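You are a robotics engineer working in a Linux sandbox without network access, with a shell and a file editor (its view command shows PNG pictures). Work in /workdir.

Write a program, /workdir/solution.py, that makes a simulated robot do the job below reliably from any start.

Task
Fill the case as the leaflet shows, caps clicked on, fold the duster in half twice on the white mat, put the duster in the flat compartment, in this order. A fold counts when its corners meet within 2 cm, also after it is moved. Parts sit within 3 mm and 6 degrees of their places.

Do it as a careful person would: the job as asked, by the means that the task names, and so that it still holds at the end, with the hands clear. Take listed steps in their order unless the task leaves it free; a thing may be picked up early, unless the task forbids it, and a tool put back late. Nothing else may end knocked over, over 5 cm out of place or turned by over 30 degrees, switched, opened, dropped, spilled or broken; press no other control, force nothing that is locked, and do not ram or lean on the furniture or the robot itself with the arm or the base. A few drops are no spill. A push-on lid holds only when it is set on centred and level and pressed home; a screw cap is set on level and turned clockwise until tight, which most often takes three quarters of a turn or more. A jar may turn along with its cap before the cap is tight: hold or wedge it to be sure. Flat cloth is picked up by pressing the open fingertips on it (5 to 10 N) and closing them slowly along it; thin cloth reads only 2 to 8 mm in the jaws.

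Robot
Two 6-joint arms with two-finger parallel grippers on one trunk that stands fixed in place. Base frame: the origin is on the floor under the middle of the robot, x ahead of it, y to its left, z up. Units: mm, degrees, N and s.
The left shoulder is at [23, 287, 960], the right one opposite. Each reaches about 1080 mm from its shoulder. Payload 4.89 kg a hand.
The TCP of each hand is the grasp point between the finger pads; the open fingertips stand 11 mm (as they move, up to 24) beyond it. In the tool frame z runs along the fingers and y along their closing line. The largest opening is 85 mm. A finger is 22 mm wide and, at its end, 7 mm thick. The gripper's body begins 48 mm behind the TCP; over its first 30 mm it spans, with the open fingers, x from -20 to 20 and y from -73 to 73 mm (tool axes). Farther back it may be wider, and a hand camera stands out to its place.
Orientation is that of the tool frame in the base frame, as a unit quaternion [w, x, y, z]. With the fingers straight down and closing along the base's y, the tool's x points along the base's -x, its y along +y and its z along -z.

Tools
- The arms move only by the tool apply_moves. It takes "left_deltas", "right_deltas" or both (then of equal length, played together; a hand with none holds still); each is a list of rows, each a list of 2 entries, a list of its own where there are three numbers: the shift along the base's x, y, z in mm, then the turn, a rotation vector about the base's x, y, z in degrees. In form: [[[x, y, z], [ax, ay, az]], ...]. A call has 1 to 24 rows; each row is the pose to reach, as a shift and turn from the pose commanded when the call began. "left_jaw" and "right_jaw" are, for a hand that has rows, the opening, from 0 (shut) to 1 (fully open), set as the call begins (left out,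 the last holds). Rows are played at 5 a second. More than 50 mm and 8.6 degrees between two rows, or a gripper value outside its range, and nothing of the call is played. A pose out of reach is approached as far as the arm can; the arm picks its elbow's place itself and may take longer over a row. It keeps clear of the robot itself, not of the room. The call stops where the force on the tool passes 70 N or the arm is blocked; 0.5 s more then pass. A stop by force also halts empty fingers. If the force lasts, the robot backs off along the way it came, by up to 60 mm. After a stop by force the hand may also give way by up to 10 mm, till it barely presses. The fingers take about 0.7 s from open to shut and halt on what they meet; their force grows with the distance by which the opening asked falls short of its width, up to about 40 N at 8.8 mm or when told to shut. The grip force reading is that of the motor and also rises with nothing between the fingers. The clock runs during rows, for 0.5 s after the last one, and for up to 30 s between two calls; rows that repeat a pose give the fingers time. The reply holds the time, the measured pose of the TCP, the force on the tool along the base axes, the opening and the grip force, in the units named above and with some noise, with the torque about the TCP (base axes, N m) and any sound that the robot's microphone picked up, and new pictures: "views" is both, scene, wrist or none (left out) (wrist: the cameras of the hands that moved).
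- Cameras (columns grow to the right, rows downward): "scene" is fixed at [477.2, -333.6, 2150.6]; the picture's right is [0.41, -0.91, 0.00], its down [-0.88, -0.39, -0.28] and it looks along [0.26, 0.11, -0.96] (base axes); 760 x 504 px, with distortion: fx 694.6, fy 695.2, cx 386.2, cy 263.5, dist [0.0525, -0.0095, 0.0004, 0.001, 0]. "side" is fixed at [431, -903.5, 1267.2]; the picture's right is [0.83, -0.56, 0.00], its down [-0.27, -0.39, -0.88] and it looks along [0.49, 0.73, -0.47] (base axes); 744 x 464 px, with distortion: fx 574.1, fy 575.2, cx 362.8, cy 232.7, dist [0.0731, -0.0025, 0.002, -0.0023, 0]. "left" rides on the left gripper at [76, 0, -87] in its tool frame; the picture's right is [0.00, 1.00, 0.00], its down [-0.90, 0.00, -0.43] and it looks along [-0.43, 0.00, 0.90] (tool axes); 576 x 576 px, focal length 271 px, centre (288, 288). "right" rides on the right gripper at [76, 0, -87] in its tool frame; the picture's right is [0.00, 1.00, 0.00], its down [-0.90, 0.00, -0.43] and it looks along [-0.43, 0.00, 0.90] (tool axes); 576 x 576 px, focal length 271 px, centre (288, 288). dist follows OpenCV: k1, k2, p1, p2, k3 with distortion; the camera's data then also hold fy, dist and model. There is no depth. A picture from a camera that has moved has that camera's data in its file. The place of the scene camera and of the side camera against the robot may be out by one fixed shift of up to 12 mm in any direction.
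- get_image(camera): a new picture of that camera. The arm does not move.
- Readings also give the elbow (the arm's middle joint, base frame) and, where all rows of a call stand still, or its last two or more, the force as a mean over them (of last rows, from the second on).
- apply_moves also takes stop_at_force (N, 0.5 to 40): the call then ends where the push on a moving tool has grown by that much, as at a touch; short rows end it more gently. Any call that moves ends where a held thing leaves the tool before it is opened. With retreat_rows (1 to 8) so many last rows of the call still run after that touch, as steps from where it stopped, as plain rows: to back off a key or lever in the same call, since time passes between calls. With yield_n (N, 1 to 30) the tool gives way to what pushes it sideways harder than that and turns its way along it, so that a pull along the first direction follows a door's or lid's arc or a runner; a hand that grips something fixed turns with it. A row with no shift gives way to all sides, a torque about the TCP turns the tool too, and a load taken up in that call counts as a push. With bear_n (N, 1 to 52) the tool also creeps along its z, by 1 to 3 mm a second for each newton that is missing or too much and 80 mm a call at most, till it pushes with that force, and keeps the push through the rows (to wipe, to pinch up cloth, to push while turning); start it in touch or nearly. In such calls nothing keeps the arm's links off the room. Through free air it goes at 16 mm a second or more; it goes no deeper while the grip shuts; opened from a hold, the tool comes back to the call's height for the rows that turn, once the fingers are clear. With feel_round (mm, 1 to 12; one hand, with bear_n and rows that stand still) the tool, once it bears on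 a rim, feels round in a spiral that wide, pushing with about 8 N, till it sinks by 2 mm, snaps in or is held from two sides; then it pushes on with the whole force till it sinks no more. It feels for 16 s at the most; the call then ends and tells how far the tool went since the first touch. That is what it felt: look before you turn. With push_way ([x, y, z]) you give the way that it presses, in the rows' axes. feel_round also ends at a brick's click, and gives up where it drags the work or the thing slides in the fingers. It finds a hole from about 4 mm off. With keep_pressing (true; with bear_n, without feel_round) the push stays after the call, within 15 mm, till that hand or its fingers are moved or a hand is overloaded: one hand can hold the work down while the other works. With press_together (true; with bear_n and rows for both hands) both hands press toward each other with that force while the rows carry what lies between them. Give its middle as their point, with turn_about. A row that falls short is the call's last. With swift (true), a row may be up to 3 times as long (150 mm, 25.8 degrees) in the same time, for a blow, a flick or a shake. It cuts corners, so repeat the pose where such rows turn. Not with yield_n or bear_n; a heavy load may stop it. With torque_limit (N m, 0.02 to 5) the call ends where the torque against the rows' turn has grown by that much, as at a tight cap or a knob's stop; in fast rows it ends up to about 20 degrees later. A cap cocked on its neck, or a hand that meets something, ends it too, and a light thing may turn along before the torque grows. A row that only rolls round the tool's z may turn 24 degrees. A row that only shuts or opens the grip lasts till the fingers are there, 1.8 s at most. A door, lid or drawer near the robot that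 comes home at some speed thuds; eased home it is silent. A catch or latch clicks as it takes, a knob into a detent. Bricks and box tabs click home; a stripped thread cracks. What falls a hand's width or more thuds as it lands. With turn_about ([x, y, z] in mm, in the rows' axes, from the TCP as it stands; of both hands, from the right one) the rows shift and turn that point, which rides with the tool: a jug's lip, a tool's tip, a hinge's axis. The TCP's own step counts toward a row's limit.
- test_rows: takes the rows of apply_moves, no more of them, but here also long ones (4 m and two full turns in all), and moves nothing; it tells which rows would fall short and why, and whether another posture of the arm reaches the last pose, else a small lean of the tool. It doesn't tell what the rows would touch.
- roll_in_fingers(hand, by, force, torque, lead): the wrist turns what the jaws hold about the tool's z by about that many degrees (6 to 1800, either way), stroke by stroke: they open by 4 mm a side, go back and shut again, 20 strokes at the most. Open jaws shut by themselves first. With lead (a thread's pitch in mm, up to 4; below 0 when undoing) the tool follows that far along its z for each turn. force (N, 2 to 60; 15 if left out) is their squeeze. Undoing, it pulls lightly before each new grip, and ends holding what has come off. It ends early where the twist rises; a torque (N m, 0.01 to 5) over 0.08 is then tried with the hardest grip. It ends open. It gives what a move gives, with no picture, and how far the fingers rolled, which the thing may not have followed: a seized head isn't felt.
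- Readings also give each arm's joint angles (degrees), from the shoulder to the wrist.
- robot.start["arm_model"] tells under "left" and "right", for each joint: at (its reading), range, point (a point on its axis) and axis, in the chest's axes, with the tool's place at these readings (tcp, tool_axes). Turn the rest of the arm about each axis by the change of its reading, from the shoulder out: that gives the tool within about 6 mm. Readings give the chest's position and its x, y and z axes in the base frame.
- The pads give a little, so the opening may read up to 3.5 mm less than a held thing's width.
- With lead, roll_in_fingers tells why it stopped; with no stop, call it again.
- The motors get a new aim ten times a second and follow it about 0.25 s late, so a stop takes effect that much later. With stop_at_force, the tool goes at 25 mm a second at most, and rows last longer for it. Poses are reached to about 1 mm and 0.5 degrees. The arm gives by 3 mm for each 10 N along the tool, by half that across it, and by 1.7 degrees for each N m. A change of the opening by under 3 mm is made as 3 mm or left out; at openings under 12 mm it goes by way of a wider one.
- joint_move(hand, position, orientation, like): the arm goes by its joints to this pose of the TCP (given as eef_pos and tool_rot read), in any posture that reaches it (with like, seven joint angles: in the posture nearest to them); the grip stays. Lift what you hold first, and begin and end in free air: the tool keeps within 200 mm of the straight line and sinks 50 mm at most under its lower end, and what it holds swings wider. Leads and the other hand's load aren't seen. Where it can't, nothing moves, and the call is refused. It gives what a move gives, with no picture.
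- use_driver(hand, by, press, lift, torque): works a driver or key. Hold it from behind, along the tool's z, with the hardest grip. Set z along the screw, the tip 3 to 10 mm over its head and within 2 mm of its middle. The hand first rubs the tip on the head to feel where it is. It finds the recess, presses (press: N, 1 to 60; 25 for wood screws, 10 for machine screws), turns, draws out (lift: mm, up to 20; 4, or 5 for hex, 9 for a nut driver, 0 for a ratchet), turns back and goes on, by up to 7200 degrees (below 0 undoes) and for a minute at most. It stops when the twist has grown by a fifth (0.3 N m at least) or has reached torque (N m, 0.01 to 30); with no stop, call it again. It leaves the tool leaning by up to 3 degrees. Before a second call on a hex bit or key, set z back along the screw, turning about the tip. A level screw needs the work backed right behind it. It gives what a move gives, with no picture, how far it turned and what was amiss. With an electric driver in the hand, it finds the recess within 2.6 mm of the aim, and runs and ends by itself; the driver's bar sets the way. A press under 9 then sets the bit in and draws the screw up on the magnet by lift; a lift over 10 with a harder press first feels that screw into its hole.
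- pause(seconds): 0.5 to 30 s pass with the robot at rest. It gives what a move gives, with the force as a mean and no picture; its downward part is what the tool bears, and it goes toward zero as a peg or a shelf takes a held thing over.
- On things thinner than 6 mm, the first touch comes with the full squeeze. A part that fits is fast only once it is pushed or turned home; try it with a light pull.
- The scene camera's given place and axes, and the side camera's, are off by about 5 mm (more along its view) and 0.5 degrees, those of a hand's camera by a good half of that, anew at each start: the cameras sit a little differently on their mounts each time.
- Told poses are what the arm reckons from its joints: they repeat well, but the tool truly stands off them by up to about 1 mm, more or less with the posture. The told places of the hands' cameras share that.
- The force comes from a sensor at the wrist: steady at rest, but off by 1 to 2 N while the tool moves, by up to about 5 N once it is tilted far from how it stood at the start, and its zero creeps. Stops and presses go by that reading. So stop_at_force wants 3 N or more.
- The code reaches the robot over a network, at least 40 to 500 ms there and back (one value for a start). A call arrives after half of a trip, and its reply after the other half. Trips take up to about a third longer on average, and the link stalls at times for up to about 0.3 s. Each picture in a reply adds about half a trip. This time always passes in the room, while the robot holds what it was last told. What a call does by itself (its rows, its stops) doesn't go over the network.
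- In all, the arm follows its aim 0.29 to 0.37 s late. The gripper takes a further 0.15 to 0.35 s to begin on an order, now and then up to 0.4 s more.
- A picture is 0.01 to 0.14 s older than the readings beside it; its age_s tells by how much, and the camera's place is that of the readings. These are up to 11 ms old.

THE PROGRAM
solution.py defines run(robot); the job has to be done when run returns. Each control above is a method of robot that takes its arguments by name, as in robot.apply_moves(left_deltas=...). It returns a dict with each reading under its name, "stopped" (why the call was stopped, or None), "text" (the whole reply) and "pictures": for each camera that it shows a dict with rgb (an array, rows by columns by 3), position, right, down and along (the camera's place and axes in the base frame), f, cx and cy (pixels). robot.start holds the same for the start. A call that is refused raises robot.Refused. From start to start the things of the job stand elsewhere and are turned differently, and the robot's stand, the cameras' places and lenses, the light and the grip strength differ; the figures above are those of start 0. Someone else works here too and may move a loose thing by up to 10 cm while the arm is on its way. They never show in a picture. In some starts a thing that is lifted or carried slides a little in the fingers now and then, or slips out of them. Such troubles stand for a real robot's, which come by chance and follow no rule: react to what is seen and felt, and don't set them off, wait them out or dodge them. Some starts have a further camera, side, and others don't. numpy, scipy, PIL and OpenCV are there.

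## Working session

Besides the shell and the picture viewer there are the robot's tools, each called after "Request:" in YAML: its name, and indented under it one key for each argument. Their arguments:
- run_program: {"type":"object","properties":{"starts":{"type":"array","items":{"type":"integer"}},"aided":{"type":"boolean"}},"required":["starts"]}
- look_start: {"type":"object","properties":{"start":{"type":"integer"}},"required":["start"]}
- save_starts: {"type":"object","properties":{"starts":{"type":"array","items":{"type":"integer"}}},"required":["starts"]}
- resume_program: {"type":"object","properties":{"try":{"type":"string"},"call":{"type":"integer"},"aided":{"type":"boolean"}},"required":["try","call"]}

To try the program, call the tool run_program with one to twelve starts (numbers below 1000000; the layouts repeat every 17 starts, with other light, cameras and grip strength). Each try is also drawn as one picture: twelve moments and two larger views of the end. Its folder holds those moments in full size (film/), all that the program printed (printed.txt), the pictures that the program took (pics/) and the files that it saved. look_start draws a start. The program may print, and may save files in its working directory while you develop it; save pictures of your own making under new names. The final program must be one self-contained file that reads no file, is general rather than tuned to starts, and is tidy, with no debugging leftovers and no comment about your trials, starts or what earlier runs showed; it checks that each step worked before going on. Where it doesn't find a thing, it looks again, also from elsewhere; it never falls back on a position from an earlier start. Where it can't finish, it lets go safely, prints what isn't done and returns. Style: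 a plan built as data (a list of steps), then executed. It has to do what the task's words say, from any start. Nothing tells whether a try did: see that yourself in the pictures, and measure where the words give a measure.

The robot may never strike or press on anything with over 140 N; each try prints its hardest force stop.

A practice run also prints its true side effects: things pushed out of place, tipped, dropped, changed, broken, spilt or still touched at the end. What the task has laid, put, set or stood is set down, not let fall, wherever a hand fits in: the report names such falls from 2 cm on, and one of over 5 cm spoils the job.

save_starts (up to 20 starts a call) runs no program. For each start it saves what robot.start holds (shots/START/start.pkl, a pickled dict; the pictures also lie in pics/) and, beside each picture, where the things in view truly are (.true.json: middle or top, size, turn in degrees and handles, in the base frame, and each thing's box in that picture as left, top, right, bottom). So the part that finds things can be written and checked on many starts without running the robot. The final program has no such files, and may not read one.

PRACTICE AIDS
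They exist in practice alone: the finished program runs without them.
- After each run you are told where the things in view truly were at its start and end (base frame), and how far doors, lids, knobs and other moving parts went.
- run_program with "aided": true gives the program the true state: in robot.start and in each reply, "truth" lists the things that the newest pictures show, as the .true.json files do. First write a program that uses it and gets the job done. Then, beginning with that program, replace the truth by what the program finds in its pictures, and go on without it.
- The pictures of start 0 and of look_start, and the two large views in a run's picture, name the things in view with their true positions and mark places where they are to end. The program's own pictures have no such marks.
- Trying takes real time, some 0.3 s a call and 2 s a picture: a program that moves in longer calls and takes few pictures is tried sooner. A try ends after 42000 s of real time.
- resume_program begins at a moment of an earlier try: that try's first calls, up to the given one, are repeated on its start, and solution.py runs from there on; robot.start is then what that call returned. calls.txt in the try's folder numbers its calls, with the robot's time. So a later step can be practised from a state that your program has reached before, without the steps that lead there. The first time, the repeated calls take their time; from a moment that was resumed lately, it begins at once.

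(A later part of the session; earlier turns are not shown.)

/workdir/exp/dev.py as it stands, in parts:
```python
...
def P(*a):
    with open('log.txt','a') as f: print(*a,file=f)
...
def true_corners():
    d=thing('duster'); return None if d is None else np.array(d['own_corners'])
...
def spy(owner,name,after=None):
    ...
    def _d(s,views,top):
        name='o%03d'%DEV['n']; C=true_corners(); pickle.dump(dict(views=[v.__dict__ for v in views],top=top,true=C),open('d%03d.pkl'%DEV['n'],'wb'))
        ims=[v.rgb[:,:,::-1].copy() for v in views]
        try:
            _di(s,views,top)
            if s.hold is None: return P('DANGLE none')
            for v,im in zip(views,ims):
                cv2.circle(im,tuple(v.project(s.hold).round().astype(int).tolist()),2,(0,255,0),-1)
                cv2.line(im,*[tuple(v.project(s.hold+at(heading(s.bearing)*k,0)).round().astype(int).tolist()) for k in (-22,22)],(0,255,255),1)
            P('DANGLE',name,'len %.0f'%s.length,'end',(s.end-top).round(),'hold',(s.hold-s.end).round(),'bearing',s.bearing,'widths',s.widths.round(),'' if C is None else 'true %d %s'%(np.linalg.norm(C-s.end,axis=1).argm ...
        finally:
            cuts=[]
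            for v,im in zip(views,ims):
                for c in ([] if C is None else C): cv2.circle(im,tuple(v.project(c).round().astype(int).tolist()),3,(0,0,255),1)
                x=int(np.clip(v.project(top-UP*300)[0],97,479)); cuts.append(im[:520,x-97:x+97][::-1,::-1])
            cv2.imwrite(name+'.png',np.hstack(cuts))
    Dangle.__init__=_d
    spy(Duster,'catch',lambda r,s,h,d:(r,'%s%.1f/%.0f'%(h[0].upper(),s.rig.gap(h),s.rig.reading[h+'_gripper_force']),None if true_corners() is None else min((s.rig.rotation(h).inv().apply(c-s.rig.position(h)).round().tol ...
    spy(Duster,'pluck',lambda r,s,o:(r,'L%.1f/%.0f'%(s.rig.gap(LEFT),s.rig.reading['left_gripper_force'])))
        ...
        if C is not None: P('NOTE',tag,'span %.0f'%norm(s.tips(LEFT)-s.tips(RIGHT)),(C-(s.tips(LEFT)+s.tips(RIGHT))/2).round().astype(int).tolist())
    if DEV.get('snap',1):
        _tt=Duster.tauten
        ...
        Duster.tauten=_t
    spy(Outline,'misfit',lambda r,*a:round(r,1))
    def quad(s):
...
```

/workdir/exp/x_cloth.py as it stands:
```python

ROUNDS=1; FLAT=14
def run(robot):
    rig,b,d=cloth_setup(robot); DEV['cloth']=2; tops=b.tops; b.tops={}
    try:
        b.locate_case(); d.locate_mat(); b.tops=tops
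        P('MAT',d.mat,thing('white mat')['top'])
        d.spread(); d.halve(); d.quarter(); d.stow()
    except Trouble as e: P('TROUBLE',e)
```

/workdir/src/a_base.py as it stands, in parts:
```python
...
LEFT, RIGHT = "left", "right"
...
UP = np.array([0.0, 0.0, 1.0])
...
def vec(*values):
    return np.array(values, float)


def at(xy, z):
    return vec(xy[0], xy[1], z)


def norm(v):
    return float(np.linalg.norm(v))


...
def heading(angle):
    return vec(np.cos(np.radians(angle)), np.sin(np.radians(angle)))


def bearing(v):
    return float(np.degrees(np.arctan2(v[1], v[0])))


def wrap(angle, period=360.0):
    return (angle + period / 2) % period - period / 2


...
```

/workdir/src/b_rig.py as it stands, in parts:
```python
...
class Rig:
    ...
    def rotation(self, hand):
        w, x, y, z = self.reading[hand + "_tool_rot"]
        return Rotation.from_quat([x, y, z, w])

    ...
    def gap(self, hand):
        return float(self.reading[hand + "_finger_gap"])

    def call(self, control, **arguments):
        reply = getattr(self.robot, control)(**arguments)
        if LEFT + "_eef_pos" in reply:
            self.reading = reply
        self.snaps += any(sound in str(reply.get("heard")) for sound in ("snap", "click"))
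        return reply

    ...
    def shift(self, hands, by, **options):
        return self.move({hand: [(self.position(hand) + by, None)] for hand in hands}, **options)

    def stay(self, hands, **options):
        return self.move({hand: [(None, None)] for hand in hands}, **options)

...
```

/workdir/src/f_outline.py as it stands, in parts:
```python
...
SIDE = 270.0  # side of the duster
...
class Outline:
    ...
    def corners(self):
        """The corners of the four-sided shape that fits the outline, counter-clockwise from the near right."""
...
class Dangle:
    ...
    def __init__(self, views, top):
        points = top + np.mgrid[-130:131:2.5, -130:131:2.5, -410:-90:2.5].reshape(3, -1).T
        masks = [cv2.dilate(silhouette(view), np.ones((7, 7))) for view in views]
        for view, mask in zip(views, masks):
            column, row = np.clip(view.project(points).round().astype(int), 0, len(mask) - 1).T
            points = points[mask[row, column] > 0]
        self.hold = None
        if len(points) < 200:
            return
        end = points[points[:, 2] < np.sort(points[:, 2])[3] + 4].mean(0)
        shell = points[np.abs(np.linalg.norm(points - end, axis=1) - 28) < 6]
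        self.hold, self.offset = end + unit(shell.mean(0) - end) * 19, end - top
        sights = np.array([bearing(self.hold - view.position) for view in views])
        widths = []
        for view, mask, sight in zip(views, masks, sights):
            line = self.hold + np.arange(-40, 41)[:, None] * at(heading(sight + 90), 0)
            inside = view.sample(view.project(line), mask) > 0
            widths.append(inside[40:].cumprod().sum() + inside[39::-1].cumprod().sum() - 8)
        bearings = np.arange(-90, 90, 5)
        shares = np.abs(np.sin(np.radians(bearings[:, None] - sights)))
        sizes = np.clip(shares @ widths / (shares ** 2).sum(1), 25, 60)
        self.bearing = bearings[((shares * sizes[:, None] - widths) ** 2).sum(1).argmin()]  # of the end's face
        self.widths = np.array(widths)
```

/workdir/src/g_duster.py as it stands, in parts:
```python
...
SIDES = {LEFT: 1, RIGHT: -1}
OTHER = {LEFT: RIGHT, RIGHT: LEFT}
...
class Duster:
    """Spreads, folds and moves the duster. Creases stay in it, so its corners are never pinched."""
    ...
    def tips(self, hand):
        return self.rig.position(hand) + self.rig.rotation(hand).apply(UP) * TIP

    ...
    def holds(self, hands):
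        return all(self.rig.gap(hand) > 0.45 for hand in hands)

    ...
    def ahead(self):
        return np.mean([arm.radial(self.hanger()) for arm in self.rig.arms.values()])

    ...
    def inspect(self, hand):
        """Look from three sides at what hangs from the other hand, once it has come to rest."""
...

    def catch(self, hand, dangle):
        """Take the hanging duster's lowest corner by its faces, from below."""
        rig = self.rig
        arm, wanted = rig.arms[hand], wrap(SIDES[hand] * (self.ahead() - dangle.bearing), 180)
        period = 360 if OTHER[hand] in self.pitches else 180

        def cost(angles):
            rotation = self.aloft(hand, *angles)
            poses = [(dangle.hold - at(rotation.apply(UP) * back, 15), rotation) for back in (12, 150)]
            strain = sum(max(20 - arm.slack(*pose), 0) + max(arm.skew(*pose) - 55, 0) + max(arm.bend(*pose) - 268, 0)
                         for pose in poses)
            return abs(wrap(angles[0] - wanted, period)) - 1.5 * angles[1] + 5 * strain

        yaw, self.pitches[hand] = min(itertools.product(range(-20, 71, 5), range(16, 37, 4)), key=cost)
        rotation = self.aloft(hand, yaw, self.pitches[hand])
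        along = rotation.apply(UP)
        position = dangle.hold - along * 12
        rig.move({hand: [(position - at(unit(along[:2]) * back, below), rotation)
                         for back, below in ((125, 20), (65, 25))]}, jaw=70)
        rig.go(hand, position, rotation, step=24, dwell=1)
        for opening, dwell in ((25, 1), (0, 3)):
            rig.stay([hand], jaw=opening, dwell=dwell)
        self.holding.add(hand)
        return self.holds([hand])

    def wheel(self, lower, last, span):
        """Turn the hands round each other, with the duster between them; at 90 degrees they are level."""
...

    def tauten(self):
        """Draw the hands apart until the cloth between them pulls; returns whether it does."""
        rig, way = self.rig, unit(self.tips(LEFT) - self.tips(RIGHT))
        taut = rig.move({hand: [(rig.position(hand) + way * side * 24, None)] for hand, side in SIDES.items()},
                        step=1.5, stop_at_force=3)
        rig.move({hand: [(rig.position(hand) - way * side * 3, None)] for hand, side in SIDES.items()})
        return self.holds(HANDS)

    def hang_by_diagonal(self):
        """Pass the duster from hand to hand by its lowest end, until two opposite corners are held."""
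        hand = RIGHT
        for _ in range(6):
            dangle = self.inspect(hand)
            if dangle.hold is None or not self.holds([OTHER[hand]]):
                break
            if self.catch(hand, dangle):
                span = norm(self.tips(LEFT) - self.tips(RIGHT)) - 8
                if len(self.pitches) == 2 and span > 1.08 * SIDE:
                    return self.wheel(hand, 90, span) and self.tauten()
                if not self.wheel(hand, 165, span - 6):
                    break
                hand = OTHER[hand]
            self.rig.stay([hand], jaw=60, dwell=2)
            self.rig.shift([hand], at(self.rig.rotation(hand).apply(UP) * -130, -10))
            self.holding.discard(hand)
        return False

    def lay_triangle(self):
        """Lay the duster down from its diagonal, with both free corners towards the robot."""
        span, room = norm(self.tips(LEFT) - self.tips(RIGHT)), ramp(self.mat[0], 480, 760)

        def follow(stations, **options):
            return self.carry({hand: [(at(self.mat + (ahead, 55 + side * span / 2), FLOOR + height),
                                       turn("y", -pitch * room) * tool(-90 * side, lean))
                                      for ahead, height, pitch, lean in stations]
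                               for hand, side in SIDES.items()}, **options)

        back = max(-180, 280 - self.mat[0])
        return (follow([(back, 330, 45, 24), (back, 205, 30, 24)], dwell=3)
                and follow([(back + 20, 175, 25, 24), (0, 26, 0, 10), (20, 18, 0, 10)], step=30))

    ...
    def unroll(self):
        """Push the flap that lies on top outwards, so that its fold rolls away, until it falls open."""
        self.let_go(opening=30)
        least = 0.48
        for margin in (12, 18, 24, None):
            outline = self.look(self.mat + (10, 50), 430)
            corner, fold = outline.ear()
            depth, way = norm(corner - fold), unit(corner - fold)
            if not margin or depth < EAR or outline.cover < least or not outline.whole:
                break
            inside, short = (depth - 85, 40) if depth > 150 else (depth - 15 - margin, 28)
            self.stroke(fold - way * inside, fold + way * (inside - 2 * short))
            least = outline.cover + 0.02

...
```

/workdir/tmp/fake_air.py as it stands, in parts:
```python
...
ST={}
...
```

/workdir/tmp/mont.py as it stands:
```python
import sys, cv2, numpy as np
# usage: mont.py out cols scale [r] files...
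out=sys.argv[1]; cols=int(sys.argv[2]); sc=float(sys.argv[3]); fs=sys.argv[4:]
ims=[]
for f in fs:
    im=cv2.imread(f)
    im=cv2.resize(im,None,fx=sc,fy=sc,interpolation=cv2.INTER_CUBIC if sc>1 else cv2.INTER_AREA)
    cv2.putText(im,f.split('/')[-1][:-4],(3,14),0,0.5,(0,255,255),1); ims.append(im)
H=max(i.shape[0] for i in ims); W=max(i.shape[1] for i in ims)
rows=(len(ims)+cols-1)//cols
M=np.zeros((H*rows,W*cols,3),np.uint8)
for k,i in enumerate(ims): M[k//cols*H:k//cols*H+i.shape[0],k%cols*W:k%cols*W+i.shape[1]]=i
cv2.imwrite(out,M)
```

```bash
cd /workdir && cat exp/x_air.py tmp/fake_air.py tmp/sum.py exp/lib2.py
```

```text
class FD:
    def __init__(s,views,top): s.hold=top-UP*LEN.pop(0)+vec(*OFF.pop(0),0); s.bearing=BEAR.pop(0)
def run(robot):
    global Dangle,LEN,BEAR,OFF
    rig,b,d=cloth_setup(robot); DEV['cloth']=0
    Dangle=FD; LEN=[135,260,340]; BEAR=[-60,60,-10]; OFF=[(10,-10),(0,50),(0,-50)]
    Duster.holds=lambda s,h:True; Rig.view=lambda s,c:None
    c=Rig.call; Rig.call=lambda s,k,**a: None if k=='pause' else c(s,k,**a)
    rig.travel(PARKED,LEVEL+100)
    d.carry({LEFT:[(at(d.mat,FLOOR+330),tool(0))]})
    d.carry({LEFT: [(d.hanger() - UP * 60, d.wheeled(LEFT, 180))], RIGHT: [READY]})
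    d.hang_by_diagonal()
    cc=d.carry; n=[0]
    def once(*a,**k):
        n[0]+=1
        return cc(*a,**k) if n[0]==1 else False
    d.carry=once; d.lay_triangle()
    d.carry=cc
import sys; sys.path.insert(0,'/workdir/tmp')
from fake import *
import cv2, traceback
os.makedirs('/tmp/fk',exist_ok=True); os.chdir('/tmp/fk'); os.system('rm -f /tmp/fk/*')
G={}; exec(compile(open('/workdir/solution.py').read(),'solution.py','exec'),G); globals().update({k:v for k,v in G.items() if k[0]!='_'})
ST={}
class PP(Plan):
    def __init__(s,view,target,half,z):
        s.scale=1.0; s.origin=target[:2]-half; s.view=view; s.seen=np.ones((680,680),bool); im=np.full((680,680,3),200,np.uint8)
        cv2.fillPoly(im,[s.cell(ST['mat']+np.array(ST['shapes'].pop(0))).astype(np.int32)],(110,60,150)); s._rgb=im.astype(np.float32)
    rgb=property(lambda s:s._rgb)
G['Plan']=PP
class DD:
    def __init__(s,views,top): s.hold=top-UP*ST['len'].pop(0)+vec(10,-10,0); s.bearing=ST['bear']
G['Dangle']=DD; G['snap']=lambda *a:0
class F2(Fake):
    def apply_moves(s,**a):
        fr=[f.name for f in traceback.extract_stack()[:-1] if f.name not in('move','go','shift','stay','travel','view','run','follow','_c','wrapped','carry','call')][-1]
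        rows={}
        for h in HANDS:
            if h+'_deltas' not in a: continue
            p0=np.array(s.r[h+'_eef_pos']); q=s.r[h+'_tool_rot']; r0=Ro.from_quat([*q[1:],q[0]]); arm=ST['rig'].arms[h]; last=arm.twist(p0,r0)
            for d,t in a[h+'_deltas']:
                p=p0+d; r=Ro.from_rotvec(t,degrees=True)*r0; tw=arm.twist(p,r); n=at(heading(arm.plane(p,r)[0]+90),0); z=r.apply(UP)
                w=p-z*242; end=w-100*unit(np.cross(z,n))
                m=ST['m'].setdefault((fr,h[0]),[999,0,0,0,9999,99,0]); m[0]=min(m[0],arm.slack(p,r)); m[1]=max(m[1],abs(tw)); m[2]=max(m[2],abs(tw-last)); m[3]=max(m[3],np.degrees(np.arcsin(abs(z@n)))); m[4]=min(m[4],end[2],w[2]); last=tw; m[6]=max(m[6],arm.bend(p,r)); m[5]=min(m[5],ST['b'].clearance(p,r,20,p[:2]+(200,0)))
        return Fake.apply_moves(s,**a)
for k in map(int,sys.argv[1:]):
  ST['m']={}
  for bear,l0 in ((-80,200),(0,290),(60,250),(-40,200)):
    ST.update(bear=bear,len=[l0,350,350,350],shapes=[[(-40,-100),(30,-110),(40,100),(-30,110)],[(20,-135),(20,245),(-170,55)],[(20,-135),(120,-35),(120,145),(20,245),(-170,55)],[(20,-135),(210,55),(20,245),(-170,55)]])
    R=F2(k); rig,b,d=cloth_setup(R); ST['rig']=rig; ST['b']=b; ST['mat']=d.mat; rig.travel(PARKED,990); t0=rig.reading['t']
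    d.spread(); t1=rig.reading['t']; ST['shapes']+=[(b.case.place(q)-d.mat) for q in ([(-150,71),(-15,71),(-15,340),(-150,340)],[(-150,205),(-15,205),(-15,340),(-150,340)],[(-130,-65),(5,-65),(5,65),(-130,65)])]; d.halve(); d.quarter(); d.stow()
  print('start',k,d.mat,d.hanger().round(),'time %.0f'%(rig.reading['t']-t0),' '.join('%s.%s%s'%(f,h,np.round(m).astype(int).tolist()) for (f,h),m in ST['m'].items() if os.environ.get('ALL') or m[0]<10 or m[1]>172 or m[2]>15 or m[3]>68 or m[5]<10 or m[4]<900 or m[6]>271).replace(', ',','))
import sys,re,glob,os,subprocess
fs=[]
for r in sys.argv[1:]:
  for d in sorted(glob.glob('/workdir/runs/%s*'%r)):
    print('==',d.split('/')[-1]); out=''; big=False
    for l in open(d+'/log.txt'):
        l=l.rstrip()
        if l.startswith('OUTLINE'):
            w=l.split(); big=float(w[3])>0.85 or folded if 'folded' in dir() else float(w[3])>0.85; out+=' [%s %.2f]'%(w[1],float(w[3]))
        elif 'QUAD' in l and big: out+=re.sub(r', ',',',l.replace('  QUAD sides','').replace('TRUE d ',''))
        elif l.startswith('====='):
            n=l.split()[1]
            if n in('open_by_edge','lay_triangle','halve','quarter','stow','unfold'): out+='\n'+n; folded=n in('halve','quarter','stow')
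            elif n!='drape': out+=' '+n
        elif '>> scoop' in l:
            m=re.search(r"\((\w+), '(\w)\w+', ([\d.]+)",l); out+=' %s%s%s'%(m[2].upper(),m[3],'' if m[1]=='True' else '!')
        elif l.startswith('DANGLE') or '>> catch' in l or '>> pluck' in l: out+=('\n  ' if l[0]=='D' else '\n' if 'pluck' in l else ' ')+re.sub(r' +',' ',l.replace('DANGLE','').replace('>>','').replace('.0','').replace('. ',' ').replace('.]',']'))
        elif '>> pinch' in l: out+=' '+re.sub(r"[(']True, '|'\)|rise |lean ",'',l.split('pinch')[1]).strip()
        elif '>> misfit' in l and big: out+=' mis'+l.split()[-1]
        elif 'TROUB' in l or l.startswith('NOTE'): out+='\n'+l
        elif l.startswith('#') and ('STOP' in l and not re.search(r'hand\): force$',l) or 'would' in l or 'short' in l): out+=' <<%s %s>>'%(l.split()[0],l[l.find('STOP'):][:90])
    print(out); folded=False
    fs+=sorted(glob.glob(d+'/o*.png'))[-int(os.environ.get('N',99)):]
if os.environ.get('N')!='0': subprocess.run(['python3','/workdir/tmp/mont.py','/workdir/tmp/m.png',os.environ.get('C','7'),os.environ.get('S','0.4')]+fs)
def variant():
    q=open('/workdir/exp/queue').read().strip().split('\n'); open('/workdir/exp/queue','w').write('\n'.join(q[1:])); P('NOTE',q[0]); return eval('dict(%s)'%q[0])
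MOUNTS={(740,200):[0.94,-0.85,7.59,0.07,-0.24,-0.09],(790,300):[0.68,-1.47,7.06,0.16,-0.25,-0.09],(440,50):[2.46,1.22,3.17,-0.04,-0.08,-0.05]}
def setup(robot):
    rig,b,d=cloth_setup(robot); DEV['cloth']=2
    rig.mounts[LEFT]=np.array(MOUNTS.get(tuple(d.mat.round().astype(int).tolist()),[0,0,4,0,0,0]),float)
    return rig,b,d
def tilted(way,angle):
    "fingertips swing towards way"
    return Rotation.from_rotvec(at(heading(bearing(way)-90),0)*angle,degrees=True)
def run(robot):
    try: run1(robot)
    except Trouble as e: P('TROUBLE',e)
```

```bash
cd /workdir && cat tmp/wedge.py; N=0 python3 tmp/sum.py 052 050 | cut -c1-260 | head -70
```

```text
import pickle,glob,numpy as np,cv2,sys,time
for f in ('a_base','b_rig','c_set','d_vision','f_outline'): exec(open('/workdir/src/%s.py'%f).read())
np.set_printoptions(suppress=True,linewidth=200)
ims=[];seen=[]
for f in [g for a in sys.argv[1:] for g in sorted(glob.glob('/workdir/runs/%s.pkl'%a))]:
    d=pickle.load(open(f,'rb')); C=d['true']; top=d['top']; views=[]
    for vd in d['views']:
        v=View.__new__(View); v.__dict__=vd; views.append(v)
    if C is None or any(np.abs(C-c).max()<6 for c in seen): continue
    seen.append(C); t=time.time(); D=Dangle(views,top)
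    if D.hold is None: print(f[14:],'none'); continue
    D.end=D.offset+top; k=np.linalg.norm(C-D.end,axis=1).argmin()
    print(f[14:],'len %.0f'%norm(D.end-top),'off',(D.end-top)[:2].round(),'err',(C[k]-D.end).round(),'bearing %.0f'%D.bearing,D.widths,'t %.1f'%(time.time()-t))
    cuts=[]
    for v in views:
        im=v.rgb[:,:,::-1].copy(); im=np.clip(im*(290/np.percentile(im,97)),0,255).astype(np.uint8)
        im=cv2.resize(im,None,fx=2,fy=2); p=lambda x: tuple((v.project(x)*2+.5).round().astype(int).tolist())
        e=at(heading(D.bearing),0)*19; cv2.line(im,p(D.hold-e),p(D.hold+e),(0,255,255),1); cv2.circle(im,p(D.end),2,(0,255,0),-1)
        cv2.circle(im,p(C[k]),4,(0,0,255),1); cv2.circle(im,p(D.hold),2,(255,255,255),-1)
        x,y=np.clip(p(D.hold),85,1152-85); cuts.append(np.ascontiguousarray(im[y-85:y+85,x-80:x+80][::-1,::-1]))
    im=np.hstack(cuts[:3]); cv2.putText(im,f[14:-4],(5,165),0,0.45,(0,0,255),1); im[:,-2:]=0; ims.append(im)
while len(ims)%4: ims.append(ims[0]*0)
cv2.imwrite('/workdir/tmp/m.png',np.vstack([np.hstack(ims[i:i+4]) for i in range(0,len(ims),4)]))
== 052_start0
 [o022 0.21]
 pluck (True, 'L2.4/40')
   o037 len 246 end [ 16 35 -243] hold [-6 -1 17] bearing -45 widths [78 66 57] true 1 [ 19 -9 -15]  catch (True, 'R1.5/40', [41, -5, 16])
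   o051 len 293 end [ -22 45 -288] hold [ 14 -17 16] bearing 85 widths [36 42 48] true 3 [-17 1 -3]  catch (True, 'L6.8/34', [12, -3, -7])
   o065 len 357 end [ 30 19 -356] hold [ 2 -3 17] bearing -35 widths [50 43 30] true 1 [-1 1 -3]  catch (True, 'R1.5/40', [15, -0, -0])
NOTE span before 327
NOTE t span 366 [[-40, -41, -98], [15, -208, 0], [-35, 4, -150], [-47, 197, 0]]
lay_triangle unroll [o082 0.42]
TROUBLE the duster could not be spread out
== 052_start1
 [o022 0.18]
 pluck (True, 'L8.9/30')
   o034 len 178 end [ -5 9 -178] hold [14 6 16] bearing -60 widths [25 23 28] true 2 [-1 0 -8]  catch (True, 'R1.7/39', [16, -1, -9])
   o049 len 337 end [ -27 44 -333] hold [ 10 -12 16] bearing -85 widths [30 51 54] true 0 [-12 13 -5]  catch (True, 'L2/39', [15, -1, 1])
NOTE span before 306
NOTE t span 341 [[-51, 188, 0], [-14, 28, -140], [18, -199, 0], [48, 14, -140]]
lay_triangle unroll [o067 0.43]
TROUBLE the duster could not be spread out
== 052_start14
 [o022 0.19]
 pluck (True, 'L1.5/37')
   o034 len 281 end [ 8 -4 -281] hold [ 6 4 17] bearing 55 widths [16 20 41] true 1 [-5 -2 -6]  catch (True, 'R1.5/37', [15, 0, -11])
   o048 len 337 end [ -12 60 -331] hold [-0 -5 17] bearing 15 widths [45 15 17] true 3 [-0 2 -6]  catch (True, 'L1.5/37', [20, 1, 3])
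NOTE span before 306
NOTE t span 347 [[37, 0, -143], [16, -207, 0], [-54, -6, -161], [-45, 197, 0]]
lay_triangle unroll [o066 0.45]
TROUBLE the duster could not be spread out
== 050_start1
 [o022 0.18]
 pluck (True, 'L2.3/39')
   o034 len 151 end [ 8 2 -151] hold [17 10 16] bearing -45 widths [37 33 36] true 2 [-1 15 3]  catch (True, 'R2.3/10', [18, -1, 9]) <<#40 )>> <<#42 )>> <<#48 )>>
   o049 len 320 end [ 35 38 -316] hold [ -3 -17 16] bearing 55 widths [56 45 44] true 0 [-3 6 -4] <<#50 )>> <<#51 )>>  catch (False, 'L0/28', [9, 16, 145]) <<#56 )>> <<#61 )>>
   o062 len 324 end [ 63 39 -316] hold [ 0 -15 16] bearing 75 widths [46 48 46] true 0 [-31 6 -2] <<#63 )>> <<#64 )>>  catch (False, 'L0/31', [9, 17, 146]) <<#69 )>> <<#74 )>>
   o075 len 325 end [ 67 41 -316] hold [ 0 -15 16] bearing 80 widths [46 47 45] true 0 [-36 4 -3] <<#76 )>> <<#77 )>>  catch (False, 'L0/31', [9, 15, 144]) <<#82 )>> <<#87 )>>
   o088 len 325 end [ 67 41 -315] hold [ 0 -15 16] bearing 80 widths [44 45 44] true 0 [-35 4 -3] <<#89 )>> <<#90 )>>  catch (False, 'L0/31', [8, 15, 146]) <<#95 )>> <<#100 )>>
   o101 len 325 end [ 65 41 -316] hold [ 0 -15 16] bearing 75 widths [43 45 43] true 0 [-33 4 -2] <<#102 )>> <<#103 )>>  catch (False, 'L0/32', [8, 15, 145]) <<#108 )>> [o115 0.23]
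 pluck (True, 'L1.7/39')
   o127 len 276 end [ 4 11 -276] hold [-4 -3 16] bearing -30 widths [40 32 26] true 0 [ 7 11 -19]  catch (True, 'R1.7/38', [44, 8, 4]) <<#133 )>> <<#135 )>> <<#136 N>> <<#139 )>> <<#141 )>>
   o142 len 355 end [ -39 18 -352] hold [20 7 20] bearing 75 widths [21 21 21] true 2 [48 19 15] <<#143 )>>  catch (False, 'L0/28', [14, 1, 39]) <<#154 )>>
   o155 len 329 end [ 9 40 -327] hold [ 2 -1 18] bearing -15 widths [24 14 18] true 2 [-1 -4 -9]  catch (True, 'L1.7/38', [24, 1, -0])
lay_triangle unroll [o167 0.51] stroke [o174 0.78] stroke [o181 0.77] stroke [o188 0.67] stroke L2.0/36(-0.8 0)
 pluck (True, 'L2/36')
   o211 len 240 end [ 29 10 -238] hold [-6 -2 17] bearing -20 widths [49 37 24] true 1 [ 2 1 -4]  catch (True, 'R1.7/39', [21, -0, 6]) <<#217 STOP 15 (left hand): the arm was blocked (arm near the other arm)>> <<#225 1>>
   o226 len 344 end [ 5 6 -344] hold [ 6 -6 17] bearing 10 widths [52 16 13] true 3 [ 1 4 -13] <<#227 1>> <<#228 1>>  catch (False, 'L0/29', [21, 17, 136]) <<#238 1>>
   o239 len 344 end [ 9 6 -344] hold [ 5 -7 17] bearing 15 widths [54 18 17] true 3 [ -5 4 -13] <<#240 1>> <<#241 1>>  catch (False, 'L0/31', [22, 14, 133]) <<#251 1>>
   o252 len 343 end [ 12 4 -343] hold [ 2 -6 17] bearing 15 widths [54 17 17] true 3 [ -9 5 -14] <<#253 1>> <<#254 1>>  catch (False, 'L0/31', [22, 17, 136]) <<#264 1>>
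   o265 len 343 end [ 10 5 -343] hold [ 4 -7 16] bearing 15 widths [54 17 17] true 3 [ -7 4 -14] <<#266 1>> <<#267 1>>  catch (False, 'L0/28', [22, 15, 135]) <<#277 1>>
   o278 len 343 end [ 9 5 -343] hold [ 4 -7 16] bearing 15 widths [54 17 17] true 3 [ -6 5 -14] <<#279 1>> <<#280 1>>  catch (False, 'L0/31', [22, 17, 136]) <<#285 1>> [o292 0.27]
TROUBLE the duster could not be spread out
== 050_start14
 [o022 0.19]
 pluck (True, 'L1.5/36')
   o034 len 283 end [ 7 -3 -283] hold [ 6 4 17] bearing 65 widths [ 8 21 42] true 1 [-3 -3 -4]  catch (True, 'R1.5/37', [14, -0, -9])
   o049 len 341 end [ 72 17 -333] hold [-1 2 17] bearing 80 widths [47 49 48] true 3 [-6 -1 -3]  catch (True, 'L1.5/36', [13, -0, -1])
lay_triangle unroll [o061 0.52] stroke [o068 0.78] stroke [o075 0.79] L2.0/12(-0.2 0)
 pluck (True, 'L2/12')
   o091 len 178 end [ 29 9 -175] hold [ -5 -12 17] bearing -90 widths [20 39 58] true 1 [ 6 2 -3]  catch (True, 'R2/37', [-3, -1, -1])
   o106 len 275 end [ -13 30 -273] hold [ 10 -14 16] bearing 65 widths [73 57 51] true 3 [-14 1 -3]  catch (True, 'L1.5/36', [10, -0, -7])
   o121 len 340 end [ 26 18 -338] hold [ 6 2 17] bearing -30 widths [50 41 30] true 1 [-1 -3 -3]  catch (True, 'R1.5/37', [8, 0, -11])
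lay_triangle unroll [o133 0.44] stroke <<#137 STOP 5 (left hand): the force on the tool passed its limit at 84 N (the readings are from >> [o140 0.44] stroke [o147 0.36] stroke [o154 0.39] stroke
 pluck (True, 'L1.5/36')
   o177 len 338 end [ 34 19 -336] hold [ 4 -1 17] bearing -85 widths [29 40 57] true 2 [-1 -2 -9]  catch (True, 'R1.5/37', [18, -0, -5]) <<#185 N>>
   o192 len 358 end [ 51 19 -354] hold [-4 1 17] bearing -35 widths [ 8 26 43] true 0 [-3 -1 -7]  catch (True, 'L1.5/37', [24, -0, 5])
lay_triangle unroll [o204 0.47] stroke [o211 0.29] stroke [o218 0.27] stroke [o225 0.26] stroke
TROUBLE the duster could not be spread out
== 050_start3
 [o022 0.24]
 pluck (True, 'L1.6/38')
   o037 len 292 end [ 31 -4 -291] hold [ 0 5 16] bearing 70 widths [ 5 28 46] true 1 [ 2 -0 -2]  catch (True, 'R1.6/38', [13, -0, -2])
```

```bash
cd /workdir && python3 tmp/wedge.py '052*/d*' '050_start3/d*' | cut -c1-160
```

```text
052_start0/d037.pkl len 261 off [31. 28.] err [ 4. -2. -0.] bearing 0 [47 33  5] t 0.3
052_start0/d051.pkl len 295 off [-26.  46.] err [-13.   0.  -1.] bearing -90 [31 41 49] t 0.2
052_start0/d065.pkl len 361 off [33. 20.] err [-3. -0. -0.] bearing -35 [43 44 26] t 0.2
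052_start1/d034.pkl len 184 off [-6.  9.] err [-0. -0. -2.] bearing 50 [20  9 28] t 0.2
052_start1/d049.pkl len 340 off [-29.  47.] err [-11.   9.  -3.] bearing -75 [22 50 53] t 0.2
052_start14/d034.pkl len 286 off [ 6. -4.] err [-3. -2. -2.] bearing 65 [ 4 19 40] t 0.2
052_start14/d048.pkl len 339 off [-11.  60.] err [-2.  2. -4.] bearing 15 [46 13 15] t 0.2
050_start3/d037.pkl len 293 off [31. -4.] err [ 2. -0. -1.] bearing 70 [ 5 30 47] t 0.2
050_start3/d052.pkl len 353 off [ 7. 57.] err [-3.  2. -4.] bearing 45 [50 42 14] t 0.2
050_start3/d105.pkl len 186 off [-33.   7.] err [ 9. 13.  5.] bearing 25 [13  9  7] t 0.2
050_start3/d120.pkl len 363 off [35. -9.] err [-4. -1. -5.] bearing -70 [16 38 49] t 0.3
050_start3/d175.pkl len 357 off [  1. -28.] err [-0.  0. -1.] bearing 20 [30  6 17] t 0.2
050_start3/d190.pkl len 361 off [47. 41.] err [-2.  0. -3.] bearing 10 [36 14 11] t 0.2
```

```bash
cd /workdir && python3 - <<'E'
import re
s=open('src/g_duster.py').read()
old=s[s.index('    def catch(self, hand, dangle):'):s.index('        def cost(angles):')]
new='''    def catch(self, hand, dangle, tented):
        """Take the hanging duster's lowest corner by its faces, from below; a tent's corner is not turned over."""
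        rig, arm = self.rig, self.rig.arms[hand]
        nominal = bearing(dangle.offset) - 90 * SIDES[hand]
        wanted = SIDES[hand] * (self.ahead() - nominal - wrap(dangle.bearing - nominal, 180))
        period = 360 if tented else 180

'''
s=s.replace(old,new)
old=s[s.index('    def tauten(self):'):s.index('    def lay_triangle(self):')]
new='''    def hang_by_diagonal(self):
        """Pass the duster from hand to hand by its lowest end, until it droops evenly from two opposite corners."""
        hand = RIGHT
        for left in range(7, 0, -1):
            dangle = self.inspect(hand)
            if dangle.hold is None or not self.holds([OTHER[hand]]):
                break
            tented = OTHER[hand] in self.pitches and dangle.offset[:2] @ heading(self.ahead() + 90 * SIDES[hand]) > 20
            if self.catch(hand, dangle, tented):
                span = norm(self.tips(LEFT) - self.tips(RIGHT))
                if span > 1.11 * SIDE and (tented and self.rig.gap(hand) < 3.5 or left <= 2):
                    return self.wheel(hand, 90, span)
                if not self.wheel(hand, 165, span - 14):
                    break
                hand = OTHER[hand]
            self.rig.stay([hand], jaw=60, dwell=2)
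            self.rig.shift([hand], at(self.rig.rotation(hand).apply(UP) * -130, -10))
            self.holding.discard(hand)
        return False

'''
s=s.replace(old,new)
s=s.replace('least = 0.48','least = 0.42')
open('src/g_duster.py','w').write(s)

s=open('src/f_outline.py').read()
s=s.replace('''        shell = points[np.abs(np.linalg.norm(points - end, axis=1) - 28) < 6]
''','''        shell = points[np.abs(np.linalg.norm(points - end, axis=1) - 28) < 6]
        if not len(shell):
            return
''')
s=s.replace("        self.widths = np.array(widths)\n","")
open('src/f_outline.py','w').write(s)

s=open('exp/dev.py').read()
s=s.replace("""            P('DANGLE',name,'len %.0f'%s.length,'end',(s.end-top).round(),'hold',(s.hold-s.end).round(),'bearing',s.bearing,'widths',s.widths.round(),""","""            s.end=s.offset+top
            P('DANGLE',name,'len %.0f'%norm(s.offset),'end',s.offset.round(),'bearing',s.bearing,""")
s=s.replace("lambda r,s,h,d:(r,'%s%.1f/%.0f'%(h[0].upper(),s.rig.gap(h),s.rig.reading[h+'_gripper_force']),","lambda r,s,h,d,t:(r,'tent' if t else '','%s%.1f/%.0f'%(h[0].upper(),s.rig.gap(h),s.rig.reading[h+'_gripper_force']),")
old=s[s.index("    if DEV.get('snap',1):"):s.index("    spy(Outline,'misfit'")]
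s=s.replace(old,"""    _lt=Duster.lay_triangle
    def _t(s):
        C=true_corners()
        if C is not None and DEV.get('cloth'):
            s.rig.call('get_image',camera='scene'); C=true_corners()
            P('NOTE level span %.0f'%norm(s.tips(LEFT)-s.tips(RIGHT)),(C-(s.tips(LEFT)+s.tips(RIGHT))/2).round().astype(int).tolist())
        return _lt(s)
    Duster.lay_triangle=_t
""")
open('exp/dev.py','w').write(s)
s=open('tmp/fake_air.py').read()
s=s.replace("s.bearing=ST['bear']","s.bearing=ST['bear']; s.offset=s.hold-top+vec(0,50,0)")
open('tmp/fake_air.py','w').write(s)
s=open('exp/x_air.py').read()
s=s.replace("s.bearing=BEAR.pop(0)","s.bearing=BEAR.pop(0); s.offset=s.hold-top")
open('exp/x_air.py','w').write(s)
E
./build.sh exp/x_cloth.py && python3 tmp/fake_air.py 14 0 3 2>&1 | tail -8 | cut -c1-400
```

```text
1682 solution.py
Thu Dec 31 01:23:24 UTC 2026
start 14 [790. 300.] [ 714.  157. 1535.] time 175 let_go.r[30,62,0,11,988,5,120] lay_halves.r[28,62,9,5,998,5,125] quarter.l[110,33,5,41,941,-4,124]
start 0 [840. 150.] [ 743.  125. 1533.] time 172 let_go.r[30,72,0,10,1012,5,119] stroke.l[6,12,3,1,1005,99,128] lay_halves.r[28,72,8,3,1014,5,123] quarter.l[12,23,5,45,941,5,122]
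start 3 [440.  50.] [ 640.  130. 1562.] time 172 catch.r[40,58,13,49,971,99,272] let_go.r[81,68,0,9,1015,5,152] lay_halves.r[81,74,10,0,1014,5,154] quarter.l[62,64,5,45,934,-2,183]
```

Request:
run_program:
  starts: [14,1,0]
  aided: true

```text
start 14: the program ran to its end; ended at 252 s after 129 calls; force stops 0; side effects: none; picture: runs/053_start14/film.png
truly, at the start (base frame, mm): eyepiece case middle [770.0, 2.0, 752.0], turned -93.0 degrees; red eyepiece middle [702.0, -339.0, 771.0], turned -43.0 degrees; yellow eyepiece middle [911.0, -274.0, 771.0], turned -66.0 degrees; blue eyepiece middle [729.0, -210.0, 771.0], turned -66.0 degrees; brass extender tube middle [780.0, -281.0, 779.0], turned 109.0 degrees; lens fluid bottle middle [990.0, -78.0, 780.0], turned -49.0 degrees; orange dust blower middle [802.0, -199.0, 791.0], turned -25.0 degrees; white eye cap middle [983.0, -252.0, 747.0], turned 128.0 degrees; white eye cap middle [987.0, -165.0, 747.0], turned 166.0 degrees; white eye cap middle [631.0, -324.0, 747.0], turned -80.0 degrees; green tube cap middle [883.0, -197.0, 747.0], turned -11.0 degrees; teal bottle cap middle [777.0, -427.0, 747.0], turned 159.0 degrees; duster middle [806.0, 282.0, 758.0], its own corners [[766.0, 352.0, 743.0], [803.0, 287.0, 743.0], [890.0, 177.0, 743.0], [769.0, 248.0, 743.0]], 21% lying open; white mat top [790.0, 300.0, 742.0], turned -90.0 degrees; flat compartment top [704.0, 6.0, 745.0], turned -93.0 degrees
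truly, at the end (base frame, mm): eyepiece case middle [770.0, 2.0, 752.0], turned -93.0 degrees; red eyepiece middle [702.0, -339.0, 771.0], turned -43.0 degrees; yellow eyepiece middle [911.0, -274.0, 771.0], turned -66.0 degrees; blue eyepiece middle [729.0, -210.0, 771.0], turned -66.0 degrees; brass extender tube middle [780.0, -281.0, 779.0], turned 109.0 degrees; lens fluid bottle middle [990.0, -78.0, 780.0], turned -49.0 degrees; orange dust blower middle [802.0, -199.0, 791.0], turned -25.0 degrees; white eye cap middle [983.0, -252.0, 747.0], turned 128.0 degrees; white eye cap middle [987.0, -165.0, 747.0], turned 166.0 degrees; white eye cap middle [631.0, -324.0, 747.0], turned -80.0 degrees; green tube cap middle [883.0, -197.0, 747.0], turned -11.0 degrees; teal bottle cap middle [777.0, -427.0, 747.0], turned 159.0 degrees; duster middle [676.0, 24.0, 753.0], its own corners [[781.0, -20.0, 746.0], [716.0, 103.0, 773.0], [702.0, 128.0, 768.0], [703.0, 103.0, 768.0]], 34% lying open; white mat top [790.0, 300.0, 742.0], turned -90.0 degrees; flat compartment top [704.0, 6.0, 745.0], turned -93.0 degrees; eyepiece leaflet middle [1138.0, 11.0, 873.0], turned -92.0 degrees

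start 1: the program ran to its end; ended at 177 s after 88 calls; force stops 0; side effects: none; picture: runs/053_start1/film.png
truly, at the start (base frame, mm): eyepiece case middle [679.0, -10.0, 752.0], turned -88.0 degrees; red eyepiece middle [665.0, -167.0, 771.0], turned -5.0 degrees; yellow eyepiece middle [810.0, -174.0, 771.0], turned 110.0 degrees; blue eyepiece middle [635.0, -371.0, 771.0], turned -83.0 degrees; brass extender tube middle [597.0, -161.0, 779.0], turned 17.0 degrees; lens fluid bottle middle [556.0, -246.0, 780.0], turned -95.0 degrees; orange dust blower middle [814.0, -251.0, 791.0], turned -73.0 degrees; white eye cap middle [802.0, -395.0, 747.0], turned -50.0 degrees; white eye cap middle [620.0, -291.0, 747.0], turned -146.0 degrees; white eye cap middle [533.0, -339.0, 747.0], turned -59.0 degrees; green tube cap middle [714.0, -262.0, 747.0], turned -122.0 degrees; teal bottle cap middle [738.0, -369.0, 747.0], turned -68.0 degrees; duster middle [609.0, 322.0, 758.0], its own corners [[568.0, 380.0, 743.0], [611.0, 316.0, 743.0], [703.0, 233.0, 743.0], [585.0, 268.0, 743.0]], 19% lying open; white mat top [690.0, 300.0, 742.0], turned -90.0 degrees; flat compartment top [613.0, -13.0, 745.0], turned -88.0 degrees
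truly, at the end (base frame, mm): eyepiece case middle [679.0, -10.0, 752.0], turned -88.0 degrees; red eyepiece middle [665.0, -167.0, 771.0], turned -5.0 degrees; yellow eyepiece middle [810.0, -174.0, 771.0], turned 110.0 degrees; blue eyepiece middle [635.0, -371.0, 771.0], turned -83.0 degrees; brass extender tube middle [597.0, -161.0, 779.0], turned 17.0 degrees; lens fluid bottle middle [556.0, -246.0, 780.0], turned -95.0 degrees; orange dust blower middle [814.0, -251.0, 791.0], turned -73.0 degrees; white eye cap middle [802.0, -395.0, 747.0], turned -50.0 degrees; white eye cap middle [620.0, -291.0, 747.0], turned -146.0 degrees; white eye cap middle [533.0, -339.0, 747.0], turned -59.0 degrees; green tube cap middle [714.0, -262.0, 747.0], turned -122.0 degrees; teal bottle cap middle [738.0, -369.0, 747.0], turned -68.0 degrees; duster middle [714.0, 368.0, 745.0], its own corners [[741.0, 543.0, 741.0], [775.0, 370.0, 743.0], [658.0, 247.0, 744.0], [543.0, 365.0, 748.0]], 75% lying open; white mat top [690.0, 300.0, 742.0], turned -90.0 degrees; flat compartment top [613.0, -13.0, 745.0], turned -88.0 degrees

start 0: the program ran to its end; ended at 242 s after 111 calls; force stops 0; side effects: none; picture: runs/053_start0/film.png
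truly, at the start (base frame, mm): eyepiece case middle [882.0, -169.0, 752.0], turned -96.0 degrees; red eyepiece middle [910.0, -326.0, 771.0], turned -176.0 degrees; yellow eyepiece middle [762.0, -402.0, 771.0], turned -169.0 degrees; blue eyepiece middle [667.0, -198.0, 771.0], turned -129.0 degrees; brass extender tube middle [1026.0, -401.0, 779.0], turned 170.0 degrees; lens fluid bottle middle [706.0, -368.0, 780.0], turned 64.0 degrees; orange dust blower middle [855.0, -508.0, 791.0], turned 147.0 degrees; white eye cap middle [765.0, -501.0, 747.0], turned -102.0 degrees; white eye cap middle [832.0, -350.0, 747.0], turned -149.0 degrees; white eye cap middle [924.0, -410.0, 747.0], turned 7.0 degrees; green tube cap middle [992.0, -506.0, 747.0], turned 25.0 degrees; teal bottle cap middle [984.0, -344.0, 747.0], turned -167.0 degrees; duster middle [827.0, 130.0, 757.0], its own corners [[807.0, 209.0, 743.0], [818.0, 131.0, 743.0], [890.0, 9.0, 743.0], [773.0, 90.0, 743.0]], 23% lying open; white mat top [840.0, 150.0, 742.0], turned -90.0 degrees; flat compartment top [816.0, -162.0, 745.0], turned -96.0 degrees
truly, at the end (base frame, mm): eyepiece case middle [882.0, -169.0, 752.0], turned -96.0 degrees; red eyepiece middle [910.0, -326.0, 771.0], turned -176.0 degrees; yellow eyepiece middle [762.0, -402.0, 771.0], turned -169.0 degrees; blue eyepiece middle [667.0, -198.0, 771.0], turned -129.0 degrees; brass extender tube middle [1026.0, -401.0, 779.0], turned 170.0 degrees; lens fluid bottle middle [706.0, -368.0, 780.0], turned 64.0 degrees; orange dust blower middle [855.0, -508.0, 791.0], turned 147.0 degrees; white eye cap middle [765.0, -501.0, 747.0], turned -102.0 degrees; white eye cap middle [832.0, -350.0, 747.0], turned -149.0 degrees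; white eye cap middle [924.0, -410.0, 747.0], turned 7.0 degrees; green tube cap middle [992.0, -506.0, 747.0], turned 25.0 degrees; teal bottle cap middle [984.0, -344.0, 747.0], turned -167.0 degrees; duster middle [832.0, 70.0, 747.0], its own corners [[917.0, -34.0, 741.0], [828.0, 61.0, 746.0], [907.0, 167.0, 747.0], [905.0, 159.0, 744.0]], 38% lying open; flat compartment top [816.0, -162.0, 745.0], turned -96.0 degrees; eyepiece leaflet middle [1190.0, -144.0, 873.0], turned -91.0 degrees
```

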